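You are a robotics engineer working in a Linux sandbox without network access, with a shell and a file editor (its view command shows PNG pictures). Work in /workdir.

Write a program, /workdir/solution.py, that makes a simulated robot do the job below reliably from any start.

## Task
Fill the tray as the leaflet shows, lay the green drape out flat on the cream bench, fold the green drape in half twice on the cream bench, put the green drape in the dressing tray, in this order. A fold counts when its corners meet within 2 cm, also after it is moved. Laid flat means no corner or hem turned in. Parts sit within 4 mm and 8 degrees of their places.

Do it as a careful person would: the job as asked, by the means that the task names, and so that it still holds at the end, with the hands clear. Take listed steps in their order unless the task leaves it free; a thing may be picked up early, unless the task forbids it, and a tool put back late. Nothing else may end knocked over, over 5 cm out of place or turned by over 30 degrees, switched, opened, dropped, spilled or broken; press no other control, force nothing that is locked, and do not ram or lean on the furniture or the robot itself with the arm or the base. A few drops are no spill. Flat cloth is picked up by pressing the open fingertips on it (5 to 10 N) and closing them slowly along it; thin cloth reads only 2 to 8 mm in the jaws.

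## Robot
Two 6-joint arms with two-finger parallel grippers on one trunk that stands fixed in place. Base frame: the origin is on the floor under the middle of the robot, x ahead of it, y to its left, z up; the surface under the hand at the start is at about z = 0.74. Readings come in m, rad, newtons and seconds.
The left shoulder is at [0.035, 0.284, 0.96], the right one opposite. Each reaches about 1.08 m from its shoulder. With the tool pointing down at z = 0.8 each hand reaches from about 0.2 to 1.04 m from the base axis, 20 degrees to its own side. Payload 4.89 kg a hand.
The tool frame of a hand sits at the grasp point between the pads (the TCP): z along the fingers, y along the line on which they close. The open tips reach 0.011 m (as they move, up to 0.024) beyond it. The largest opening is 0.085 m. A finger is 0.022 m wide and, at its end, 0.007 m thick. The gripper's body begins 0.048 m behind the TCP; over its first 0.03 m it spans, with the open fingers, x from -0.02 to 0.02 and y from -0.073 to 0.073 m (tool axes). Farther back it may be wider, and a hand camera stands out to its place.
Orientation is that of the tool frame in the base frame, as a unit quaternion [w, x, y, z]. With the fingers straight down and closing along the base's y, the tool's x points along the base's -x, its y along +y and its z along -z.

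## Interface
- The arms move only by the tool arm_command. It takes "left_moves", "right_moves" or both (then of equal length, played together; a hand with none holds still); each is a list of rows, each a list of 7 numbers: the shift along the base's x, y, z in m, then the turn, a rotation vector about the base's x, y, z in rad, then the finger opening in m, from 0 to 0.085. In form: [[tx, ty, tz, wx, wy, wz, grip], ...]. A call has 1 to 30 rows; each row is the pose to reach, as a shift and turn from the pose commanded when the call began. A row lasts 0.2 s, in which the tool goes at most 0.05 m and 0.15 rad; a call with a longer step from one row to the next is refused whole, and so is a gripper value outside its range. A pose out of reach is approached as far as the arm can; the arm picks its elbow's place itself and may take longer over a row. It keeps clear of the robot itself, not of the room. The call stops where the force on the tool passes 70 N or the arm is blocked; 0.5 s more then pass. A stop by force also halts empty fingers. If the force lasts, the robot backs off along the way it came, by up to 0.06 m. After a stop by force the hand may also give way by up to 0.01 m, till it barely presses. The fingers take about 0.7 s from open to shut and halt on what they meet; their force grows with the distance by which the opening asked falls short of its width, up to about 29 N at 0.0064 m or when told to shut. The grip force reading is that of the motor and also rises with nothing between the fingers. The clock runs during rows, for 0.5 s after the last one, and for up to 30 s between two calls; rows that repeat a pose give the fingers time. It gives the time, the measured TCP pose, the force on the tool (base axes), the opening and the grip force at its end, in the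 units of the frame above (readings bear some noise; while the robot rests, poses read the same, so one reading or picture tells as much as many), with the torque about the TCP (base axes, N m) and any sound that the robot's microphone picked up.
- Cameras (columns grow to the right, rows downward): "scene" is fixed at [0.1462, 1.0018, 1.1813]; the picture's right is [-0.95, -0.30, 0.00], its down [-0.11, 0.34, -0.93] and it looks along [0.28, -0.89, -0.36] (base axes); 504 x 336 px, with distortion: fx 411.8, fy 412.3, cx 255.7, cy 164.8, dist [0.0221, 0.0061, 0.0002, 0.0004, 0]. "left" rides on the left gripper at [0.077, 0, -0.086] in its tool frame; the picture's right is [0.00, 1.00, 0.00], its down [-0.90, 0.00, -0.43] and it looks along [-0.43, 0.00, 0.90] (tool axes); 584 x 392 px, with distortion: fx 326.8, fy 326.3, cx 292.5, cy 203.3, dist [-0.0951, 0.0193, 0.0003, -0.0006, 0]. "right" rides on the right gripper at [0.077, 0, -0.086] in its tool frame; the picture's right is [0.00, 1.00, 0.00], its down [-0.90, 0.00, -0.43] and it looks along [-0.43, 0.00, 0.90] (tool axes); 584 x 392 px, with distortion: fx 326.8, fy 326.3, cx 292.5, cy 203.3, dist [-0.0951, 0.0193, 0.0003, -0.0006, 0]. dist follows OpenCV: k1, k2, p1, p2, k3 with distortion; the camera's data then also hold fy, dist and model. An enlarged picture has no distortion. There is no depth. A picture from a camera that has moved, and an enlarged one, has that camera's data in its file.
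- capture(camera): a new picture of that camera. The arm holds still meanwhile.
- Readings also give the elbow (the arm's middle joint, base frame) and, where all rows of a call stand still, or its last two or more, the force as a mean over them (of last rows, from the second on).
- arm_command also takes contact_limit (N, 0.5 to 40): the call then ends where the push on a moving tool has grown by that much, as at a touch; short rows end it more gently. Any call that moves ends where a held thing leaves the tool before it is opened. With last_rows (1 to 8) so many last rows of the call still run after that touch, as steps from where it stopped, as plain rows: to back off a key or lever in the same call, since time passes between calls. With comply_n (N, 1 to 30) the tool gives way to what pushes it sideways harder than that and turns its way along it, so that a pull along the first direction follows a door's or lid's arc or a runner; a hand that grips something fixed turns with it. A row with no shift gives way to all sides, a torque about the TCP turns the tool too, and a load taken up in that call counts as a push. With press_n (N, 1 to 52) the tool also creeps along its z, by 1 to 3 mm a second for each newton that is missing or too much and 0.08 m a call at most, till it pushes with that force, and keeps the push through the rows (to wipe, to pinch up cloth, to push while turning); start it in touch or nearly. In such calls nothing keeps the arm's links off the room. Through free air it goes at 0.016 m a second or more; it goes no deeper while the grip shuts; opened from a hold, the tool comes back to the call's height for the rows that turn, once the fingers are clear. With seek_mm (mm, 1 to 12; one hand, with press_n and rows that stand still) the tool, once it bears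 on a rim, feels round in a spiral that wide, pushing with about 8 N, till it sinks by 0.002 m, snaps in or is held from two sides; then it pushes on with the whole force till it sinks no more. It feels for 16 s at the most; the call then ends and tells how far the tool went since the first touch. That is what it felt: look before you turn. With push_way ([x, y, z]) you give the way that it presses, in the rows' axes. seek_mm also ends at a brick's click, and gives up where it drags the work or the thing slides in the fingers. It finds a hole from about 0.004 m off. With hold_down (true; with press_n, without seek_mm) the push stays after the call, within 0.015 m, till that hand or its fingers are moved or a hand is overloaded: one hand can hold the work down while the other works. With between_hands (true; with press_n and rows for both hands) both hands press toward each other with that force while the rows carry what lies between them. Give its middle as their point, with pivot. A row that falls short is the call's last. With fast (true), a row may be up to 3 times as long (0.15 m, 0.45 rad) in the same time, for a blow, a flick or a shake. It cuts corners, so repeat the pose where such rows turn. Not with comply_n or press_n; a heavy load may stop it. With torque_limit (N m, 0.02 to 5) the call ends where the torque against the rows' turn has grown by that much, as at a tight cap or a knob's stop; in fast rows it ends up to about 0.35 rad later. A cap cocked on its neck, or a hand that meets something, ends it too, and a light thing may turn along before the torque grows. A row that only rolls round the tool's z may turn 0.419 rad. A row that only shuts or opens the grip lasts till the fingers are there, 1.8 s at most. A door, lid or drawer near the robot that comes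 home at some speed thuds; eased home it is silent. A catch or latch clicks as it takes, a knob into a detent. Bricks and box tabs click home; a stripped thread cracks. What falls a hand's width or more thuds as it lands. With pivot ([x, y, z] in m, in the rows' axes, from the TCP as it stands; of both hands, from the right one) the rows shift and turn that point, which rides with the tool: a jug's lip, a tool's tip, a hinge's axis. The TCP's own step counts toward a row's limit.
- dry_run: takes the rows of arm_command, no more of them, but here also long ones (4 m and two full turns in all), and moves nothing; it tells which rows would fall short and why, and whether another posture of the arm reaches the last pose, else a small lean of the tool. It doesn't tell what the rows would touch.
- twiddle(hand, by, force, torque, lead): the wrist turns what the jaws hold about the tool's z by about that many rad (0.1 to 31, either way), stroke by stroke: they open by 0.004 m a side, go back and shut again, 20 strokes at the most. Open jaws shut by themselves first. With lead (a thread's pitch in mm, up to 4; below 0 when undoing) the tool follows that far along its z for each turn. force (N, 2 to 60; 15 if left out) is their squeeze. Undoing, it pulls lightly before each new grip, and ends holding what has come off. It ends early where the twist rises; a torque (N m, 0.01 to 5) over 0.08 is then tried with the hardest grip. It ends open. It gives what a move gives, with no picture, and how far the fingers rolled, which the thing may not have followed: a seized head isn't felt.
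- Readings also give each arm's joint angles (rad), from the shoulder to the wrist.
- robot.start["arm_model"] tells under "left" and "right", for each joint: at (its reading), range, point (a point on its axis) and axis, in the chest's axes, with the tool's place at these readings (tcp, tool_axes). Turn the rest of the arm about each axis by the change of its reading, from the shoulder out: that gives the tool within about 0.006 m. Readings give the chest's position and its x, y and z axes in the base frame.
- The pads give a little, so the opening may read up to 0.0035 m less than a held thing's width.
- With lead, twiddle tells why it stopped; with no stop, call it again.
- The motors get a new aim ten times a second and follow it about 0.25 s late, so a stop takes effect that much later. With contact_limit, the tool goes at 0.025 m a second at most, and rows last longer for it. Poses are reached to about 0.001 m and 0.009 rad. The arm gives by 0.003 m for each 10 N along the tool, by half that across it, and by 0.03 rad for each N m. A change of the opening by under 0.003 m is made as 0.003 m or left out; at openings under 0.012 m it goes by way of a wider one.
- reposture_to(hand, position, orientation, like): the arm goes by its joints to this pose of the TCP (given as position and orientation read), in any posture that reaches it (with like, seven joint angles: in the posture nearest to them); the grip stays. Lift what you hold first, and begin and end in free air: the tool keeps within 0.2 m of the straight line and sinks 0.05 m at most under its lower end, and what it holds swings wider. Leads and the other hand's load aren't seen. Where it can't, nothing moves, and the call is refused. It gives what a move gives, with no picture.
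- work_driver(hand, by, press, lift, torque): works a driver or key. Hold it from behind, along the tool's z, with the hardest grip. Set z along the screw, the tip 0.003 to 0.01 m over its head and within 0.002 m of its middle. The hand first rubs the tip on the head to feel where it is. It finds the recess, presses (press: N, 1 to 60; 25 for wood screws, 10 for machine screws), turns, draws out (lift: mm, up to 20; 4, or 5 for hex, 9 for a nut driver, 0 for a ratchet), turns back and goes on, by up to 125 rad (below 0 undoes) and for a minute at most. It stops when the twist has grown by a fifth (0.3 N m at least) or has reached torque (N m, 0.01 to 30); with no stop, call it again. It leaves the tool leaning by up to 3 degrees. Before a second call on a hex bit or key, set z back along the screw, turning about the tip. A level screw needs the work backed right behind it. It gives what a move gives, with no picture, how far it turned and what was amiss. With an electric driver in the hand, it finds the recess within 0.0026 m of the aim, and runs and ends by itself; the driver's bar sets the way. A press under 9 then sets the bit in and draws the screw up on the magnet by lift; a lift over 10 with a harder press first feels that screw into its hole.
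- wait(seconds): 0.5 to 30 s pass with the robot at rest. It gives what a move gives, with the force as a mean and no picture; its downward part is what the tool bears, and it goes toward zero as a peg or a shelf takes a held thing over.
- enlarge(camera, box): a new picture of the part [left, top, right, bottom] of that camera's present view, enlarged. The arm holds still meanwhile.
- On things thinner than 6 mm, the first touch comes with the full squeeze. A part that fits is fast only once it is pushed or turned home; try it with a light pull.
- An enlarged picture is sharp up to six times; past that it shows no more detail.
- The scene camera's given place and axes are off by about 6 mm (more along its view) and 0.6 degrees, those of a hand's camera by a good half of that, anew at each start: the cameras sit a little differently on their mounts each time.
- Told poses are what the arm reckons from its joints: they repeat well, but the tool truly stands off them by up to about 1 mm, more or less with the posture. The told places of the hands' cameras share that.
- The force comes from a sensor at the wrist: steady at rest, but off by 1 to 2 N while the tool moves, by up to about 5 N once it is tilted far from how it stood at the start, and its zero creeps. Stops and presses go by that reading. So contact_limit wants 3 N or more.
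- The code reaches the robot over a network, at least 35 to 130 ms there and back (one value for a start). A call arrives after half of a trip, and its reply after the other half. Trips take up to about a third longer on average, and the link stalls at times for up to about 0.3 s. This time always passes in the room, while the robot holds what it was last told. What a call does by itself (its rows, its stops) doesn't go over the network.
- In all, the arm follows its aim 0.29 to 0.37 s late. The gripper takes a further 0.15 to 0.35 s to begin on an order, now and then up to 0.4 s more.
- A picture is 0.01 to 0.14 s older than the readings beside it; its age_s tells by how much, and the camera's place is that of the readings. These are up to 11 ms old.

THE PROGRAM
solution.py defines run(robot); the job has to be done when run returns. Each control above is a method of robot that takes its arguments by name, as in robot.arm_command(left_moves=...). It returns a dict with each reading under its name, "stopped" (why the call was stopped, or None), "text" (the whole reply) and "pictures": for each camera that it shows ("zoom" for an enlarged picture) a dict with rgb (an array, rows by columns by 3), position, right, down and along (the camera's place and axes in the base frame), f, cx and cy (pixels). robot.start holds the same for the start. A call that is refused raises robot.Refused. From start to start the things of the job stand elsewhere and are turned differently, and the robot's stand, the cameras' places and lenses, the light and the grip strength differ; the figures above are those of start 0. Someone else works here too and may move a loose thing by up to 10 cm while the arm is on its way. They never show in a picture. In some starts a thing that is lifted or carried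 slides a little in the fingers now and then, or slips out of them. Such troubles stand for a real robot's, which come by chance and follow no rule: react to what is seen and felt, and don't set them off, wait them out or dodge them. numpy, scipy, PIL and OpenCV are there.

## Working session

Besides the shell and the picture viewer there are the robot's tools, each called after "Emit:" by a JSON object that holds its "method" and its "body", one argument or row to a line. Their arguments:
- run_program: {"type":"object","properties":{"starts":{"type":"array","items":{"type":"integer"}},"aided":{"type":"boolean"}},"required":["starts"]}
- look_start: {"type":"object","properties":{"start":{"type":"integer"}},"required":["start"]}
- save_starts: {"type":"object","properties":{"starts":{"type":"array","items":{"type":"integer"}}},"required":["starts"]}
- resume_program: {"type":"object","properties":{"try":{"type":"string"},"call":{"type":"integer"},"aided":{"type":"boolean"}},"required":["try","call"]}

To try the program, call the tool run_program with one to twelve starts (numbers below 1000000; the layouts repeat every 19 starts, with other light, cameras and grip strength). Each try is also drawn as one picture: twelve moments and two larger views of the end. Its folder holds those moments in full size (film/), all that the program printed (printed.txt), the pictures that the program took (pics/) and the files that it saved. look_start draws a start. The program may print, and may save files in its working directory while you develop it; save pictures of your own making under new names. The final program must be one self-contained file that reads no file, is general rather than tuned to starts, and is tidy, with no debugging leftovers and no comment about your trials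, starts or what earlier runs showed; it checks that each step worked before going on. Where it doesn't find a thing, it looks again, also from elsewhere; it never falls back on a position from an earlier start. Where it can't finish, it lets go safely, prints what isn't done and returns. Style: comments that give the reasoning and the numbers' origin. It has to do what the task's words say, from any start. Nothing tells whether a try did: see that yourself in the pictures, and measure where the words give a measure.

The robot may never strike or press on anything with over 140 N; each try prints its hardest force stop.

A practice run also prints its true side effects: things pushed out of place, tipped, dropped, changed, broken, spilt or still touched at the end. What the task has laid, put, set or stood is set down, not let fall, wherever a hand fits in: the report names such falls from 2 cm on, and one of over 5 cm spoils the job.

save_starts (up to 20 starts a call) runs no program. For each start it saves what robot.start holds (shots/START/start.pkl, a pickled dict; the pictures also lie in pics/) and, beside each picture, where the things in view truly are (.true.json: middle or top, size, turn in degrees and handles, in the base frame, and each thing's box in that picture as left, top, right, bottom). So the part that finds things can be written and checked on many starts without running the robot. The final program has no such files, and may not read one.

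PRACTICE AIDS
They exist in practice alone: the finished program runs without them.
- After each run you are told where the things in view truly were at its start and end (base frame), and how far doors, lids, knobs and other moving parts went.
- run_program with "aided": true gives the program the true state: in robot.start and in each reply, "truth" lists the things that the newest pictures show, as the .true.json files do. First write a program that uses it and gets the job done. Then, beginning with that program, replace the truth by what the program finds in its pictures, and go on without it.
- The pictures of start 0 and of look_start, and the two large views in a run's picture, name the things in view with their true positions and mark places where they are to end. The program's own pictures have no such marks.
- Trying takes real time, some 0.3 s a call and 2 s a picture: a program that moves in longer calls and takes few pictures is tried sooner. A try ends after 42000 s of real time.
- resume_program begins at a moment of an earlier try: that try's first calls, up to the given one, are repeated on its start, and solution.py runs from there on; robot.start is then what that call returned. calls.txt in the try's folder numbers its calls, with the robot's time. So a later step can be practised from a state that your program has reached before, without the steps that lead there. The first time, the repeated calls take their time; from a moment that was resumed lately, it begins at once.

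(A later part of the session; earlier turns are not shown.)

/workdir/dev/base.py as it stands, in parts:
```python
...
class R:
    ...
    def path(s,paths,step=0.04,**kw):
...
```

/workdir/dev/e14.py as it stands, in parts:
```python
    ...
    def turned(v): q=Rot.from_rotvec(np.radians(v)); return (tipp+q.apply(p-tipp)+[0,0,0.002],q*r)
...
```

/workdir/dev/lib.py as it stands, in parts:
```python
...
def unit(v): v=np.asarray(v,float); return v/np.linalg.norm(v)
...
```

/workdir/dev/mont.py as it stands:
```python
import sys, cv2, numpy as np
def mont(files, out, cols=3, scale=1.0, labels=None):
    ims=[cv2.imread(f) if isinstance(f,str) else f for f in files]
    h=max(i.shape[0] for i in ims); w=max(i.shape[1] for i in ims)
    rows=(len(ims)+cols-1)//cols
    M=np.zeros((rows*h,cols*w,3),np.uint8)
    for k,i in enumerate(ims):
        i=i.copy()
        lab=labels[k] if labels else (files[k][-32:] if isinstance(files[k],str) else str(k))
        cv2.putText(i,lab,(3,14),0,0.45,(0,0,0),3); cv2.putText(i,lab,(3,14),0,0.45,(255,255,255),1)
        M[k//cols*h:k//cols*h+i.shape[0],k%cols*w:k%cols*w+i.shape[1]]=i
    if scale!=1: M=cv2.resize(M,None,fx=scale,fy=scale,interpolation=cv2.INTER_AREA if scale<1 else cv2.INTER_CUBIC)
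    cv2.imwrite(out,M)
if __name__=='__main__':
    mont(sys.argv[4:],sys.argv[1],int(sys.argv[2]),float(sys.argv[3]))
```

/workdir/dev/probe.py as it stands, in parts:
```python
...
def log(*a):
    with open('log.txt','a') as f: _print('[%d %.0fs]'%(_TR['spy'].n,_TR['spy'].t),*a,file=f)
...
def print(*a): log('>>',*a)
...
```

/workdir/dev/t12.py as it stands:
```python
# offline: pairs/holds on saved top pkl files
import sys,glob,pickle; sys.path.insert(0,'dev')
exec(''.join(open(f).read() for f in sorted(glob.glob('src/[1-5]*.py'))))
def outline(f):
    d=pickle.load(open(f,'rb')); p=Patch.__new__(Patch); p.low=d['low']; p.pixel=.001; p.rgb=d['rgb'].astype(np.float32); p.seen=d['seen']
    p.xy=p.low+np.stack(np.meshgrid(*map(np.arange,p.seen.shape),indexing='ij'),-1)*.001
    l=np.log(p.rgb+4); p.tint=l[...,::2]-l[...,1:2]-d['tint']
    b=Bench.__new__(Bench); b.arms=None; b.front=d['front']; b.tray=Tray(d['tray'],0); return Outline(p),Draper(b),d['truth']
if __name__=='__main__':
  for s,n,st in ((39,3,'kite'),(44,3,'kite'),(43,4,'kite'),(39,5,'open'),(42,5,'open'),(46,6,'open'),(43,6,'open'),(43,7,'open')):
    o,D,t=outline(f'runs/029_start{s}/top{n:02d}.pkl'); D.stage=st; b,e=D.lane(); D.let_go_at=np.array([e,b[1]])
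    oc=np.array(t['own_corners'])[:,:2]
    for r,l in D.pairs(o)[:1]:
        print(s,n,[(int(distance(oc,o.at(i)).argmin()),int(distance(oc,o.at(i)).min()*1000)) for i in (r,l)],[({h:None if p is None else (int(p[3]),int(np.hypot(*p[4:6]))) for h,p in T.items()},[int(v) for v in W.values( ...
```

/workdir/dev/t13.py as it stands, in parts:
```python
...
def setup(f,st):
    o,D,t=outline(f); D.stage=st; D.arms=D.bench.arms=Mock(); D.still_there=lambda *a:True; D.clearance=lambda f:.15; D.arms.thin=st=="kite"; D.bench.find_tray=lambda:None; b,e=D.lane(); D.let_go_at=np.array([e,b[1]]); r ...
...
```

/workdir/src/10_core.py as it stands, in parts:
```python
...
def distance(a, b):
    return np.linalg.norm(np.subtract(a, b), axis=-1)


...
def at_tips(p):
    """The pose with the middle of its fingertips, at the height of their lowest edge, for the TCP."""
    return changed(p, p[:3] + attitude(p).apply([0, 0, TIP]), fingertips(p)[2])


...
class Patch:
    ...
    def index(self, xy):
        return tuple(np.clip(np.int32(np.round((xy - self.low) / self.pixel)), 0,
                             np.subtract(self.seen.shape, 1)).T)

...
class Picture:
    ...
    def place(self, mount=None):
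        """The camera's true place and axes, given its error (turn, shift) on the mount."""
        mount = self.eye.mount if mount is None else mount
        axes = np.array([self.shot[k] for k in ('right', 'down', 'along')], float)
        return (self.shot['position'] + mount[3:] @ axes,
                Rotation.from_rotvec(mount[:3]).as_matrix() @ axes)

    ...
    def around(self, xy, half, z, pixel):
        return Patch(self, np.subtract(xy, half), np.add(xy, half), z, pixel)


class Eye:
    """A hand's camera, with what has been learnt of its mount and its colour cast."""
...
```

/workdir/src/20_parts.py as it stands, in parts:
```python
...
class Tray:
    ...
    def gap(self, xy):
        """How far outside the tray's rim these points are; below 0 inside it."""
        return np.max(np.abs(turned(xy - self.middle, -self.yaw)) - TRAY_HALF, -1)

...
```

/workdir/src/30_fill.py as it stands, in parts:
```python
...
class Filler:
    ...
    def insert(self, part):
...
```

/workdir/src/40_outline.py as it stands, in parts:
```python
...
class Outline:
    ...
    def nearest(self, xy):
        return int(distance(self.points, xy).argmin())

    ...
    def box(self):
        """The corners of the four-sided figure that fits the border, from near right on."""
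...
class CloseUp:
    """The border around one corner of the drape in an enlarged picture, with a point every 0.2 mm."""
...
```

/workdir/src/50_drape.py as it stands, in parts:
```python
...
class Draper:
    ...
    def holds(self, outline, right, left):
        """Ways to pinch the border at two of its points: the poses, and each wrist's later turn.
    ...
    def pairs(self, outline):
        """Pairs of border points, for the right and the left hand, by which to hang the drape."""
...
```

```bash
cd /workdir && ls dev/ | tr '\n' ' '; echo; ls runs/0{67,68,70}*/mismatch*.pkl | wc -l; cat dev/t34.py | head -50
```

```text
base.py batchA.py batchB.py batchC.py batchD.py build.sh c2.py cam.py close.py crop.py e1.py e10.py e11.py e12.py e13.py e14.py e15.py e16.py e17.py e18.py e2.py e3.py e4.py e5.py e6.py e7.py e8.py e9.py last.py leaf.py lib.py mont.py probe.py rounds.py show.py show2.py skip.py sol_030.py sol_031.py sol_032.py src_032 src_063 src_066 src_068 src_070 t1.py t10.py t11.py t12.py t13.py t14.py t15.py t16.py t17.py t18.py t19.py t2.py t20.py t21.py t22.py t23.py t24.py t25.py t26.py t27.py t28.py t29.py t3.py t30.py t31.py t32.py t33.py t34.py t35.py t36.py t37.py t38.py t39.py t4.py t5.py t6.py t7.py t8.py t9.py tk.py tops.py tops.sh track.py x_50.py x_50_mid.py x_50_s.py x_drop.py x_dry.py x_fold2.py x_gate.py x_near.py x_pack.py x_scoop.py x_slip.py x_steps.py x_tent.py x_top.py xb.sh xs.sh 
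49
# dataset of outline corners with truth
exec(open('dev/t12.py').read().rsplit("if __name__",1)[0])
import re,os
from multiprocessing import Pool
def one(a):
    f,stage,prev=a
    try: o,D,t=outline(f)
    except Exception as e: return None
    if not t: return None
    oc=np.array(t['own_corners']); b,e=D.lane(); lg=np.array([e,b[1]])
    C=[]
    for c in o.corners():
        d=distance(oc[:,:2],c.xy); k=d.argmin()
        C.append(dict(i=c.index,xy=c.xy,angle=c.angle,blunt=c.blunt,ahead=c.ahead,behind=c.behind,rough=o.roughness(c.xy+.03*bisector(c)),k=k,d=d[k],d2=np.sort(d)[1]))
    return dict(f=f,stage=stage,prev=prev,area=o.openness,oc=oc,lg=lg,C=C,pts=o.points,front=D.bench.front,tray=D.bench.tray.middle)
jobs=[]
for d in sorted(glob.glob('runs/0*')):
    if not os.path.exists(d+'/log.txt') or not os.path.exists(d+'/top03.pkl') or int(d[5:8])<30: continue
    prev=None
    for l in open(d+'/log.txt'):
        m=re.search(r'VIEW (\d+) (\w+)',l)
        if m and os.path.exists(f'{d}/top{int(m[1]):02d}.pkl'): jobs.append((f'{d}/top{int(m[1]):02d}.pkl',m[2],prev)); prev=m[2]
with Pool(8) as p: R=[r for r in p.map(one,jobs) if r]
pickle.dump(R,open('out/corners.pkl','wb')); print(len(jobs),len(R))
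```

```bash
cd /workdir && cat > dev/gap.py <<'E'
import sys,glob,pickle,re,os; sys.path.insert(0,'dev')
exec(''.join(open(f).read() for f in sorted(glob.glob('/workdir/src/[1-5]*.py'))))
def load(f):
    d=pickle.load(open(f,'rb')); V=[]
    for v in d['views']:
        e=Eye(None,'right'); e.mount=v['mount']; e.bench_tint=v['tint']; v['pic']=Picture(e,v['shot'])
    return d
def panel(f,scale=.75):
    d=load(f); oc=np.array(d['truth']['own_corners']); ims=[]
    for v in d['views']:
        p=v['pic'].around(v['xy'],v['half'],v['z'],.0002); im=np.clip(p.rgb[:,:,::-1]*1.3,0,255).astype(np.uint8).copy()
        o,_=v['pic'].place()
        for s in v.get('steps',[]): cv2.circle(im,tuple(int(a) for a in p.index(s)[::-1]),7,(0,255,255),1)
        for k,c in enumerate(oc):
            q=o[:2]+(c[:2]-o[:2])*(o[2]-v['z'])/(o[2]-c[2]); cv2.circle(im,tuple(int(a) for a in p.index(q)[::-1]),2,(0,0,255),-1)
        ims.append(cv2.resize(im[:400,:400][::-1,::-1],None,fx=scale,fy=scale,interpolation=cv2.INTER_AREA))
    row=np.hstack(ims); D=max(distance(a,b) for a in oc for b in oc)
    cv2.putText(row,'%s %s est %.1f true %.1f %s'%(f[-30:].replace('mismatch','').replace('.pkl',''),d['stage'],(d['result'] or 0)*1000,D*1000,np.round(np.ptp(oc,axis=0)*1000)),(4,14),0,.5,(255,255,255))
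    return row
if __name__=='__main__':
    cv2.imwrite('/workdir/out/gap.png',np.vstack([panel('/workdir/runs/%s_start%s/mismatch%s.pkl'%tuple(a.split(':'))) for a in sys.argv[1:]]))
E
python dev/gap.py 070:185:14 070:185:15 070:185:23 070:186:20 070:194:24; python - <<'E'
import glob,pickle,numpy as np
for f in sorted(glob.glob('/workdir/runs/0*/mismatch*.pkl')):
    d=pickle.load(open(f,'rb')); t=d['truth']
    if not t: continue
    oc=np.array(t['own_corners']); D=max(np.linalg.norm(a-b) for a in oc for b in oc)
    print(f[14:].replace('_start',':').replace('/mismatch',':')[:-4],d['stage'][:1],'%.0f/%.0f'%((d['result'] or 0)*1000,D*1000),end=' | ')
E
```

```text
067:89:01 q 16/13 | 068:160:16 q 22/21 | 068:160:21 q 22/22 | 068:161:14 q 27/23 | 068:163:11 q 7/8 | 068:163:12 p 8/10 | 068:170:23 q 14/16 | 068:170:24 q 13/15 | 068:170:25 p 20/19 | 068:174:16 q 33/33 | 068:177:09 q 11/16 | 068:177:10 p 15/14 | 068:178:11 q 8/129 | 068:178:12 p 31/29 | 068:178:26 q 10/9 | 068:178:27 q 9/9 | 068:178:28 p 12/10 | 070:181:15 q 18/19 | 070:181:16 p 17/17 | 070:182:12 q 14/17 | 070:182:13 q 15/19 | 070:182:14 q 14/18 | 070:182:28 q 11/15 | 070:182:29 p 9/17 | 070:184:11 q 21/20 | 070:184:23 q 13/12 | 070:184:24 p 8/5 | 070:185:14 q 19/11 | 070:185:15 p 23/13 | 070:185:22 q 16/15 | 070:185:23 p 17/21 | 070:186:20 q 26/15 | 070:188:11 q 8/9 | 070:188:12 q 9/10 | 070:188:13 p 9/10 | 070:190:17 q 14/13 | 070:190:18 p 10/8 | 070:192:10 q 16/15 | 070:192:11 p 9/8 | 070:194:23 q 16/8 | 070:194:24 q 19/9 | 070:196:25 q 12/13 | 070:196:26 p 4/7 | 070:197:15 q 11/14 | 070:197:16 p 20/20 | 070:197:25 q 12/11 | 070:197:26 q 13/12 | 070:197:27 q 14/11 | 070:197:28 p 21/18 | 
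```

View /workdir/out/gap.png

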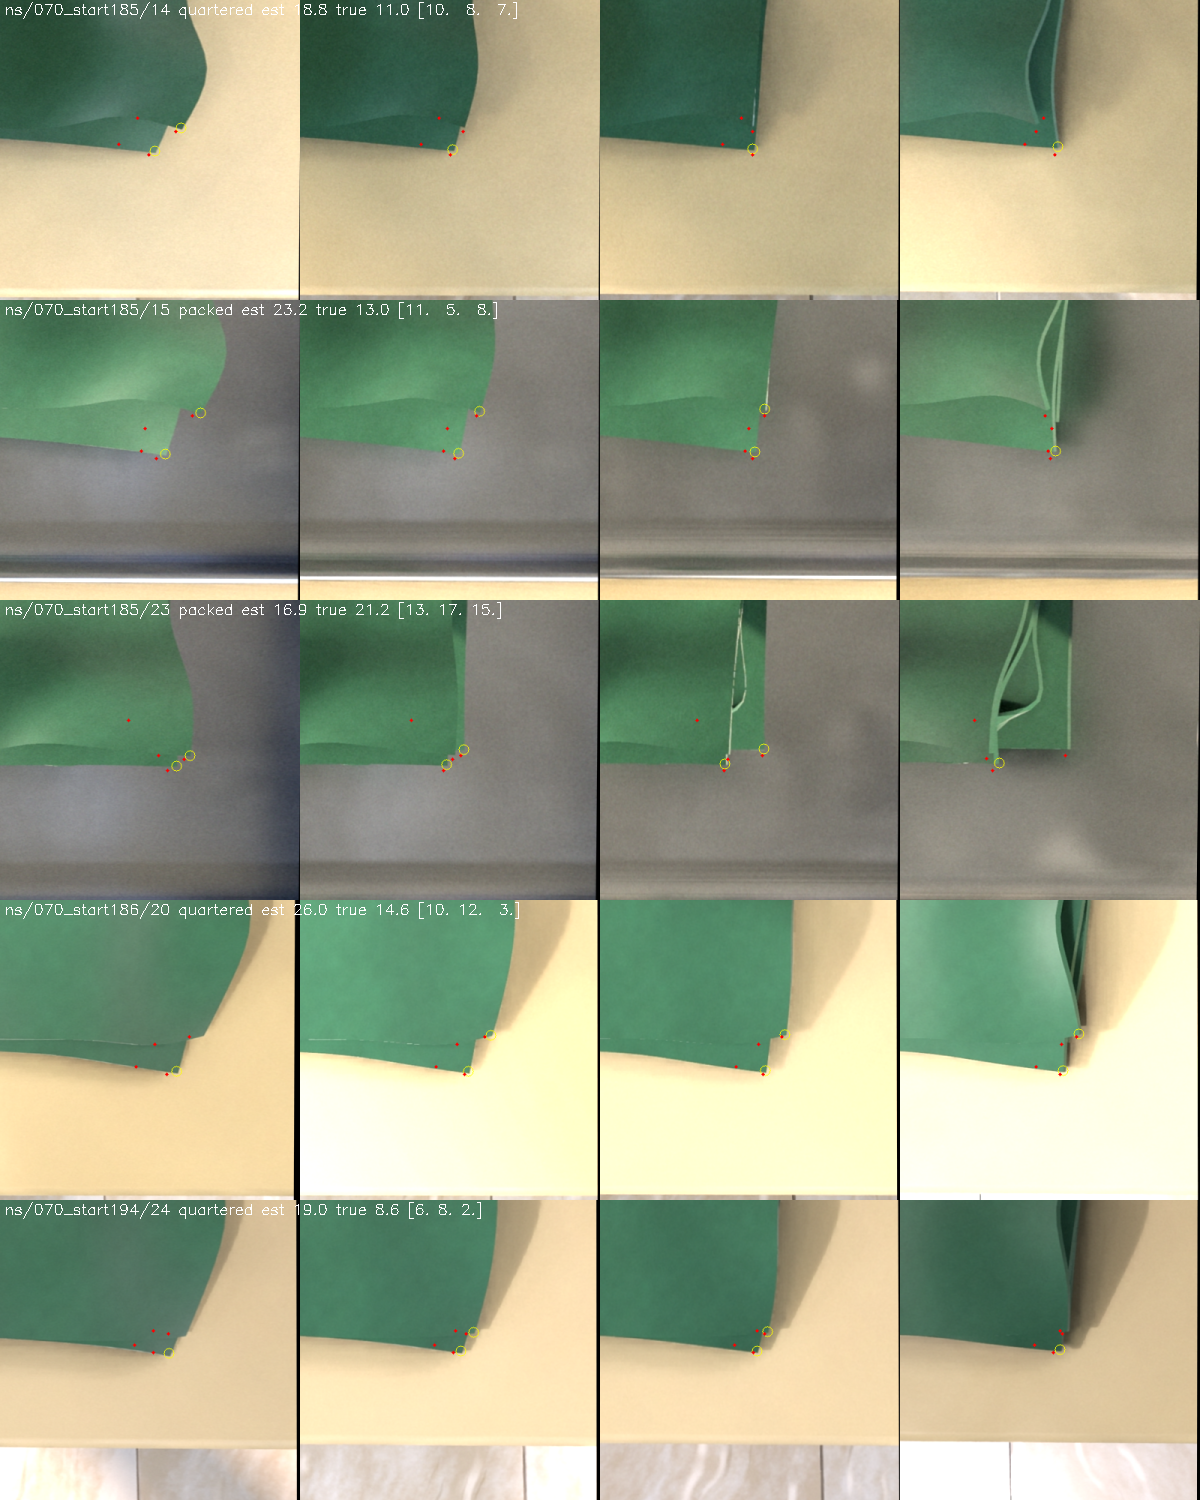

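```bash
cd /workdir && python dev/gap.py 068:177:09 070:182:12 070:182:29 070:182:28 070:197:28
```

```text
(no output)
```

View /workdir/out/gap.png

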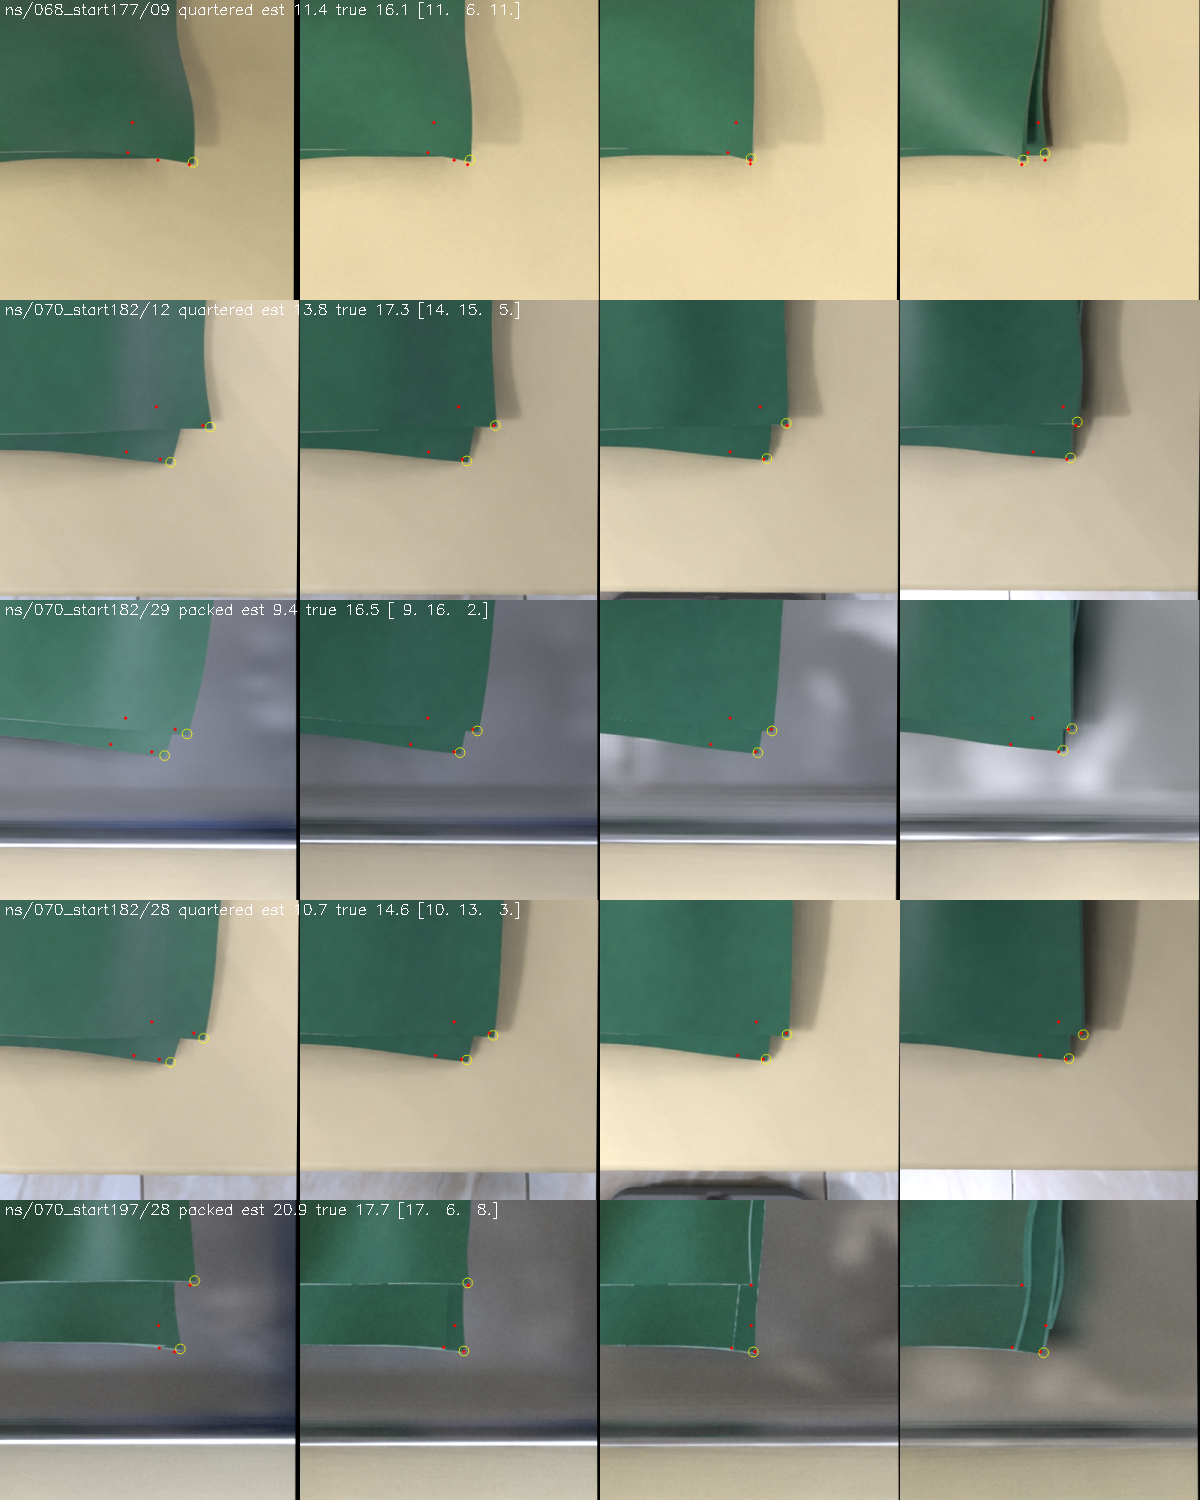

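```bash
cd /workdir && cat > dev/t40.py <<'E'
exec(open('dev/gap.py').read().split("if __name__")[0])
from multiprocessing import Pool
def one(f):
    d=load(f)
    if not d['truth'] or len(d['views'])<4: return None
    V=[CloseUp(v['pic'],v['xy'],v['half'],v['z']) for v in d['views']]
    return dict(f=f[14:].replace('_start',':').replace('/mismatch',':')[:-4],V=[(v.points,v.steps,v.slope) for v in V],oc=np.array(d['truth']['own_corners']),old=d['result'],z=d['views'][0]['z'],stage=d['stage'])
with Pool(8) as p: R=[r for r in p.map(one,sorted(glob.glob('/workdir/runs/0*/mismatch*.pkl'))) if r]
pickle.dump(R,open('out/gaps.pkl','wb')); print(len(R))
E
python dev/t40.py; cat > dev/t41.py <<'E'
import pickle,numpy as np
R=[r for r in pickle.load(open('/workdir/out/gaps.pkl','rb'))]
tw=lambda a:np.array([np.cos(np.radians(a)),np.sin(np.radians(a))])
def D(P): P=np.array(P); return np.linalg.norm(P[:,None]-P[None],axis=-1).max()
def est(r,mode,dx=.002):
    V=r['V']; C=[np.vstack([s,p[np.argmax(p@tw(225))]]) for p,s,_ in V]; A=np.vstack(C); sl=[v[2] for v in V]
    edge=lambda k,x:V[k][0][V[k][0][:,0]<x+dx,1].min(initial=9)      # rightmost up to x
    at=lambda k,x:V[k][0][abs(V[k][0][:,0]-x-dx)<.0005,1].min(initial=9)
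    if mode==0:
        x=A[:,0].max(); h=(edge(0,x)-edge(1,x))/(sl[0]-sl[1]); return np.linalg.norm([np.ptp(A[:,0]),np.ptp(C[2][:,1]),h])
    if mode==1:
        h=max((at(0,x)-at(1,x))/(sl[0]-sl[1]) for x in A[:,0] if at(0,x)<8 and at(1,x)<8); return np.linalg.norm([np.ptp(A[:,0]),np.ptp(C[2][:,1]),h])
    if mode>=2:
        P=[]
        for x in A[:,0]:
            y=[at(k,x) for k in range(4)]
            if max(y)>8: continue
            for a,b in ((0,1),(2,3)):
                h=(y[a]-y[b])/(sl[a]-sl[b]); P.append((x,y[a]-sl[a]*h,h))
        P=np.array(P)
        if mode==2: return D(P)
        if mode==3: return np.linalg.norm([np.ptp(A[:,0]),np.ptp(P[:,1]),P[:,2].max()])
        if mode==4:
            Q=P.copy(); Q[:,2]=-.001; return D(np.vstack([P,Q[1::2]]))
if __name__=='__main__':
  R=[r for r in R if D(r['oc'])<.06]; T=np.array([D(r['oc']) for r in R])*1000
  E={'old':np.array([r['old'] for r in R])*1000}
  for m in range(5):
    for dx in (.001,.002): E[m,dx]=np.array([est(r,m,dx) for r in R])*1000
  for k,e in E.items(): d=e-T; print(k,'bias %.1f sd %.1f min %.1f max %.1f'%(d.mean(),d.std(),d.min(),d.max()),'bad:',np.sort(e[T>=19.5]).round(0),'good top',np.sort(e[T<19.5])[-9:].round(0))
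E
python dev/t41.py
```

```text
49
old bias 0.7 sd 3.8 min -7.1 max 11.4 bad: [17. 20. 21. 22. 22. 27. 31. 33.] good top [16. 17. 18. 19. 19. 20. 21. 23. 26.]
(0, 0.001) bias -0.2 sd 2.5 min -6.9 max 5.5 bad: [17. 20. 21. 22. 22. 27. 31. 31.] good top [15. 15. 16. 16. 17. 17. 17. 20. 23.]
(0, 0.002) bias -0.2 sd 2.6 min -6.8 max 5.5 bad: [17. 20. 21. 22. 22. 27. 31. 31.] good top [15. 15. 16. 16. 17. 17. 18. 20. 23.]
(1, 0.001) bias 0.5 sd 3.6 min -6.8 max 15.4 bad: [18. 20. 21. 22. 22. 27. 31. 33.] good top [16. 16. 17. 17. 17. 19. 20. 23. 34.]
(1, 0.002) bias 0.5 sd 3.7 min -6.7 max 15.7 bad: [20. 21. 22. 22. 23. 27. 31. 33.] good top [16. 16. 16. 17. 17. 18. 23. 25. 35.]
(2, 0.001) bias 0.9 sd 4.7 min -6.8 max 23.4 bad: [20. 20. 21. 22. 27. 30. 32. 33.] good top [15. 15. 16. 17. 20. 22. 22. 25. 42.]
(2, 0.002) bias 0.7 sd 5.3 min -6.8 max 23.8 bad: [20. 20. 20. 23. 26. 27. 27. 33.] good top [15. 16. 17. 17. 18. 23. 25. 30. 43.]
(3, 0.001) bias 0.9 sd 4.3 min -6.5 max 22.0 bad: [19. 20. 20. 21. 22. 27. 32. 33.] good top [16. 16. 16. 17. 17. 22. 22. 23. 41.]
(3, 0.002) bias 0.7 sd 4.6 min -6.5 max 22.3 bad: [20. 20. 20. 23. 24. 27. 28. 33.] good top [16. 16. 16. 17. 17. 17. 24. 28. 41.]
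(4, 0.001) bias 1.5 sd 4.7 min -6.1 max 23.4 bad: [20. 20. 21. 22. 27. 30. 32. 34.] good top [16. 16. 16. 17. 22. 22. 23. 25. 42.]
(4, 0.002) bias 1.3 sd 5.0 min -5.9 max 23.8 bad: [20. 20. 20. 23. 26. 27. 27. 34.] good top [16. 16. 17. 17. 18. 23. 25. 30. 43.]
```

```bash
cd /workdir && python - <<'E'
exec(open('dev/t41.py').read().split("if __name__")[0])
for r in R:
    e=est(r,0,.001)*1000; t=D(r['oc'])*1000
    if (e>16 or abs(e-t)>3) and t<60: print(r['f'],r['stage'],'%.1f %.1f'%(e,t),np.round(np.ptp(r['oc'],axis=0)*1000))
E
```

```text
067:89:01 quartered 16.3 13.5 [11.  9.  3.]
068:160:16 quartered 22.0 20.7 [20.  6.  4.]
068:160:21 quartered 22.3 21.7 [18. 12.  3.]
068:161:14 quartered 26.8 23.3 [16. 17. 11.]
068:170:25 packed 20.2 19.0 [10. 16.  6.]
068:174:16 quartered 30.8 32.5 [27. 18. 10.]
068:177:09 quartered 11.4 16.1 [11.  6. 11.]
068:178:12 packed 31.3 29.1 [21. 22.  2.]
070:181:15 quartered 17.4 18.9 [16. 10.  4.]
070:181:16 packed 17.1 16.6 [10. 13.  6.]
070:182:12 quartered 13.8 17.3 [14. 15.  5.]
070:182:13 quartered 14.6 18.7 [14. 17.  5.]
070:182:14 quartered 14.3 18.4 [14. 17.  5.]
070:182:28 quartered 10.8 14.6 [10. 13.  3.]
070:182:29 packed 9.6 16.5 [ 9. 16.  2.]
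070:184:11 quartered 20.6 20.2 [17. 11.  4.]
070:184:24 packed 8.0 4.6 [2. 4. 4.]
070:185:15 packed 16.7 13.0 [11.  5.  8.]
070:185:23 packed 17.2 21.2 [13. 17. 15.]
070:196:26 packed 4.0 7.5 [5. 6. 6.]
070:197:15 quartered 10.6 13.6 [ 6. 11.  8.]
070:197:16 packed 19.6 19.7 [13. 13.  8.]
070:197:28 packed 23.3 17.7 [17.  6.  8.]
```

```bash
cd /workdir && python dev/mont.py out/m.png 4 0.9 runs/070_start186/top08_* runs/070_start186/top32_* runs/070_start194/top13_* runs/070_start197/top34_* runs/070_start182/top12_* runs/070_start197/top25_* runs/070_start194/top23_* runs/070_start197/top28_*; python - <<'E'
exec(open('dev/t12.py').read().rsplit("if __name__",1)[0])
import os
for f in sorted(glob.glob('runs/070*/mismatch*.pkl')):
    g=f.replace('mismatch','top'); o,D,t=outline(g); _,r,l,_=o.box(); ac=unit(l-r); out=turned(ac,-90)
    print(f[14:17],f[-6:-4],[round(float((o.at(o.nearest(p))-p)@out)*1000,1) for p in (l-.032*ac,r+.022*ac)],round(r[0]-D.bench.tray.middle[0],3),end=' | ')
E
grep -n "TRAY_HALF\|DRAPE_PLACE\|TRAY_FLOOR =\|TRAY_TOP =" src/20_parts.py
```

```text
181 15 [0.0, -0.7] -0.031 | 181 16 [0.2, -0.2] 0.092 | 182 12 [0.5, -0.3] -0.038 | 182 13 [-0.6, -2.2] -0.056 | 182 14 [-0.9, -2.2] -0.075 | 182 28 [-0.3, -0.7] -0.046 | 182 29 [-0.5, -2.1] 0.09 | 184 11 [0.2, -0.1] -0.032 | 184 23 [0.2, -0.7] -0.037 | 184 24 [0.0, -0.7] 0.103 | 185 14 [0.4, -2.0] -0.036 | 185 15 [-0.2, 0.0] 0.097 | 185 22 [-0.4, -1.9] -0.043 | 185 23 [0.1, -0.0] 0.105 | 14:TRAY_HALF = np.array([0.135, 0.2])
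15:TRAY_TOP, TRAY_FLOOR = BENCH + 0.022, BENCH + 0.004
17:DRAPE_PLACE = np.array([0, 0.06])
42:        return np.max(np.abs(turned(xy - self.middle, -self.yaw)) - TRAY_HALF, -1)Traceback (most recent call last):
  File "<stdin>", line 4, in <module>
  File "<string>", line 5, in outline
FileNotFoundError: [Errno 2] No such file or directory: 'runs/070_start186/top20.pkl'
```

View /workdir/out/m.png

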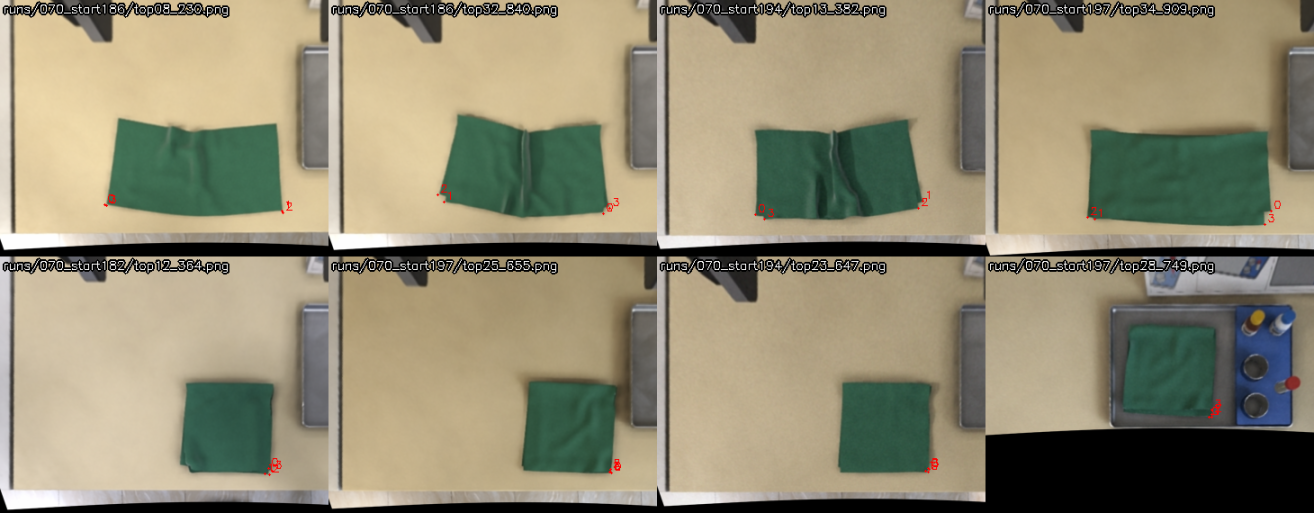

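```bash
cd /workdir && cat > dev/t42.py <<'E'
import glob,re,pickle,numpy as np,sys,os
for d in sorted([d for p in sys.argv[1].split(',') for d in glob.glob(f'/workdir/runs/{p}')]):
    L=open(d+'/log.txt').read().split('\n'); last=None; rd=None; order=None
    for l in L:
        m=re.search(r'VIEW (\d+) (\w+)',l)
        if m:
            f=f'{d}/mismatch{int(m[1]):02d}.pkl'; g=f'{d}/top{int(m[1]):02d}.pkl'
            t=pickle.load(open(f if os.path.exists(f) else g,'rb'))['truth'] if os.path.exists(f) or os.path.exists(g) else None
            if not t: continue
            oc=np.array(t['own_corners'])*1000
            if m[2]=='open':   # near-left, far-left, far-right, near-right
                c=oc[:,:2]-oc[:,:2].mean(0); order=[int(np.argmax(c@w)) for w in ((-1,1),(1,1),(1,-1),(-1,-1))]
            if m[2] in('quartered','packed') and order:
                r=(oc[order]-oc[order[3]]); D=max(np.linalg.norm(a-b) for a in oc for b in oc)
                s='x%s y%s z%s D%.0f'%(*[str(r[:3,k].round().astype(int).tolist()).replace(' ','') for k in range(3)],D)
                if m[2]=='packed' or '-a' in sys.argv: print(d[-3:],m[1],m[2][0],(last or '').ljust(44),rd,'->',s)
                last=s
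            if m[2]=='halved': last=None
        elif re.search(r'\] pinch',l): rd=','.join(re.findall(r"': \(([\d.-]+)",l))
E
python dev/t42.py '066*,068*,070*'; ls runs/070_start186 | grep -c pkl; ls runs/070_start197 | grep -c pkl; du -sh runs
```

```text
148 9 p x[3,-4,-4] y[-2,-1,5] z[19,3,1] D21          8.6,4.0 -> x[6,-10,-9] y[6,12,10] z[18,2,1] D23
150 12 p x[2,-3,-3] y[-9,-3,4] z[7,3,2] D15           4.7,6.6 -> x[9,-5,-3] y[-7,1,0] z[8,3,2] D17
151 9 p x[-15,-15,-16] y[3,10,10] z[6,5,0] D19       8.5,4.0 -> x[-3,-18,-17] y[-6,12,10] z[4,4,0] D23
152 11 p x[3,-5,-6] y[-3,1,4] z[8,4,2] D13            8.1,7.3 -> x[9,-1,-3] y[0,2,1] z[6,2,1] D13
154 12 p x[-1,-5,-3] y[-6,-2,4] z[5,1,1] D11          8.3,12.8 -> x[6,-32,-32] y[7,115,126] z[3,0,0] D130
154 22 p x[-3,-9,-10] y[-4,-2,6] z[10,5,2] D15        7.1,7.7 -> x[9,-6,-6] y[-2,2,3] z[9,2,0] D18
156 11 p x[-4,-9,-8] y[-4,2,6] z[4,1,0] D11           7.9,6.9 -> x[1,-5,-5] y[-5,1,2] z[5,2,1] D10
158 10 p x[-11,-13,-11] y[4,3,5] z[7,4,2] D14         11.2,6.4 -> x[-3,-8,-9] y[4,5,4] z[5,3,0] D10
159 18 p x[-85,-97,-98] y[-2,-2,-3] z[19,3,0] D98     12.0,7.2 -> x[6,-11,-8] y[2,3,-3] z[19,3,2] D23
163 12 p x[-4,-6,-7] y[-2,0,4] z[4,1,0] D8            7.5,8.5 -> x[-4,-7,-7] y[5,7,2] z[4,2,0] D10
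170 25 p x[-2,-9,-8] y[-6,0,7] z[7,4,3] D15           7.3,5.3 -> x[-7,-10,-7] y[16,16,6] z[5,2,6] D19
177 10 p x[-11,-10,-8] y[-4,-4,2] z[11,3,1] D16       7.3,5.9 -> x[0,-4,-3] y[-11,-7,-2] z[9,3,1] D14
178 12 p x[-125,-127,-126] y[-23,-20,-26] z[2,1,0] D129 10.8,5.1 -> x[8,-13,-12] y[-22,-2,-9] z[0,2,1] D29
178 28 p x[-5,-6,-6] y[1,3,7] z[4,1,0] D9             4.0,7.2 -> x[2,-5,-4] y[-1,5,4] z[5,2,1] D10
181 16 p x[-14,-15,-16] y[4,6,10] z[4,1,0] D19        3.9,4.5 -> x[3,4,-6] y[-8,-7,5] z[6,4,1] D17
182 29 p x[-3,-10,-9] y[-8,-2,5] z[3,0,0] D15         4.8,10.0 -> x[-3,-9,-7] y[-11,-7,5] z[2,0,1] D17
184 24 p x[-11,-10,-2] y[3,4,3] z[3,2,1] D12          8.7,6.5 -> x[-1,-2,-1] y[0,2,-2] z[4,3,1] D5
185 15 p x[-4,-10,-7] y[-3,-3,5] z[7,0,0] D11         7.2,7.6 -> x[3,-8,-6] y[-4,-1,1] z[8,2,0] D13
185 23 p x[-4,-8,-5] y[-1,3,13] z[11,7,5] D15         7.2,7.6 -> x[-1,-4,9] y[9,10,17] z[15,12,9] D21
17
11
5.8G	runs
```

```bash
cd /workdir && python - <<'E'
import pickle,numpy as np
for s,ns in ((182,(12,13,14)),(188,(11,12)),(194,(23,24)),(197,(25,26,27))):
    print(s,[ (np.array(pickle.load(open(f'runs/070_start{s}/mismatch{n}.pkl','rb'))['truth']['own_corners']).mean(0)[:2]*1000).round().tolist() for n in ns])
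exec(open('dev/t13.py').read().rsplit("if __name__",1)[0])
import re,os
for d in sorted(glob.glob('runs/070*')+glob.glob('runs/068*')):
    out=''; L=open(d+'/log.txt').read(); ms=0; prev=None
    for m in re.finditer(r'VIEW (\d+) (\w+)',L):
        f=f'{d}/top{int(m[1]):02d}.pkl'
        ms=ms+1 if prev==m[2] else 0; prev=m[2]
        if m[2] in('kite',) and os.path.exists(f):
            o,D=setup(f,m[2]); D.misses=ms
            try:
                r,l=D.pairs(o)[0]; T,W=next(D.holds(o,r,l)); out+=' %s:%d%s'%(m[1],distance(*[at_tips(p)[:2] for p in T.values()])*1000,'*'*ms)
            except Exception as e: out+=' x'
    print(d[5:8],d[-3:],out)
E
```

```text
182 [[390.0, -52.0], [373.0, -37.0], [356.0, -30.0]]
188 [[434.0, 155.0], [425.0, 161.0]]
194 [[546.0, 44.0], [526.0, 52.0]]
197 [[591.0, 68.0], [571.0, 83.0], [550.0, 102.0]]
068 160  3:149 17:135 22:123 23:109* 24:171** 26:145
068 161  4:139
068 163  3:136
068 164  5:124 6:98* 7:165** 10:122 12:140 13:113* 14:188** 21:126 22:82* 23:173** 25:130 27:126 28:100* 29:177**
068 166  3:166 22:160
068 168  3:160 14:138 16:143 17:120* 18:196** 20:127 21:88* 22:169**
068 170  4:141 5:118* 6:166** 19:123 27:143 28:104*
068 172  3:117 4:96* 17:138 19:119 20:72* 21:174**
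068 174  3:132 17:134 18:101* 19:175** 22:151
068 176  3:165 5:126 15:137 16:107* 17:170** 21:147 22:124*
068 177  3:154
068 178  3:147 13:128 14:98* 15:175** 17:140 18:115* 19:172**
070 181  3:134
070 182  4:120 16:153
070 184  5:140 12:132
070 185  3:160 16:138
070 186  3:134 11:132 12:104*
070 188 
070 190 
070 192 
070 194 
070 195 
070 196 
070 197 
```

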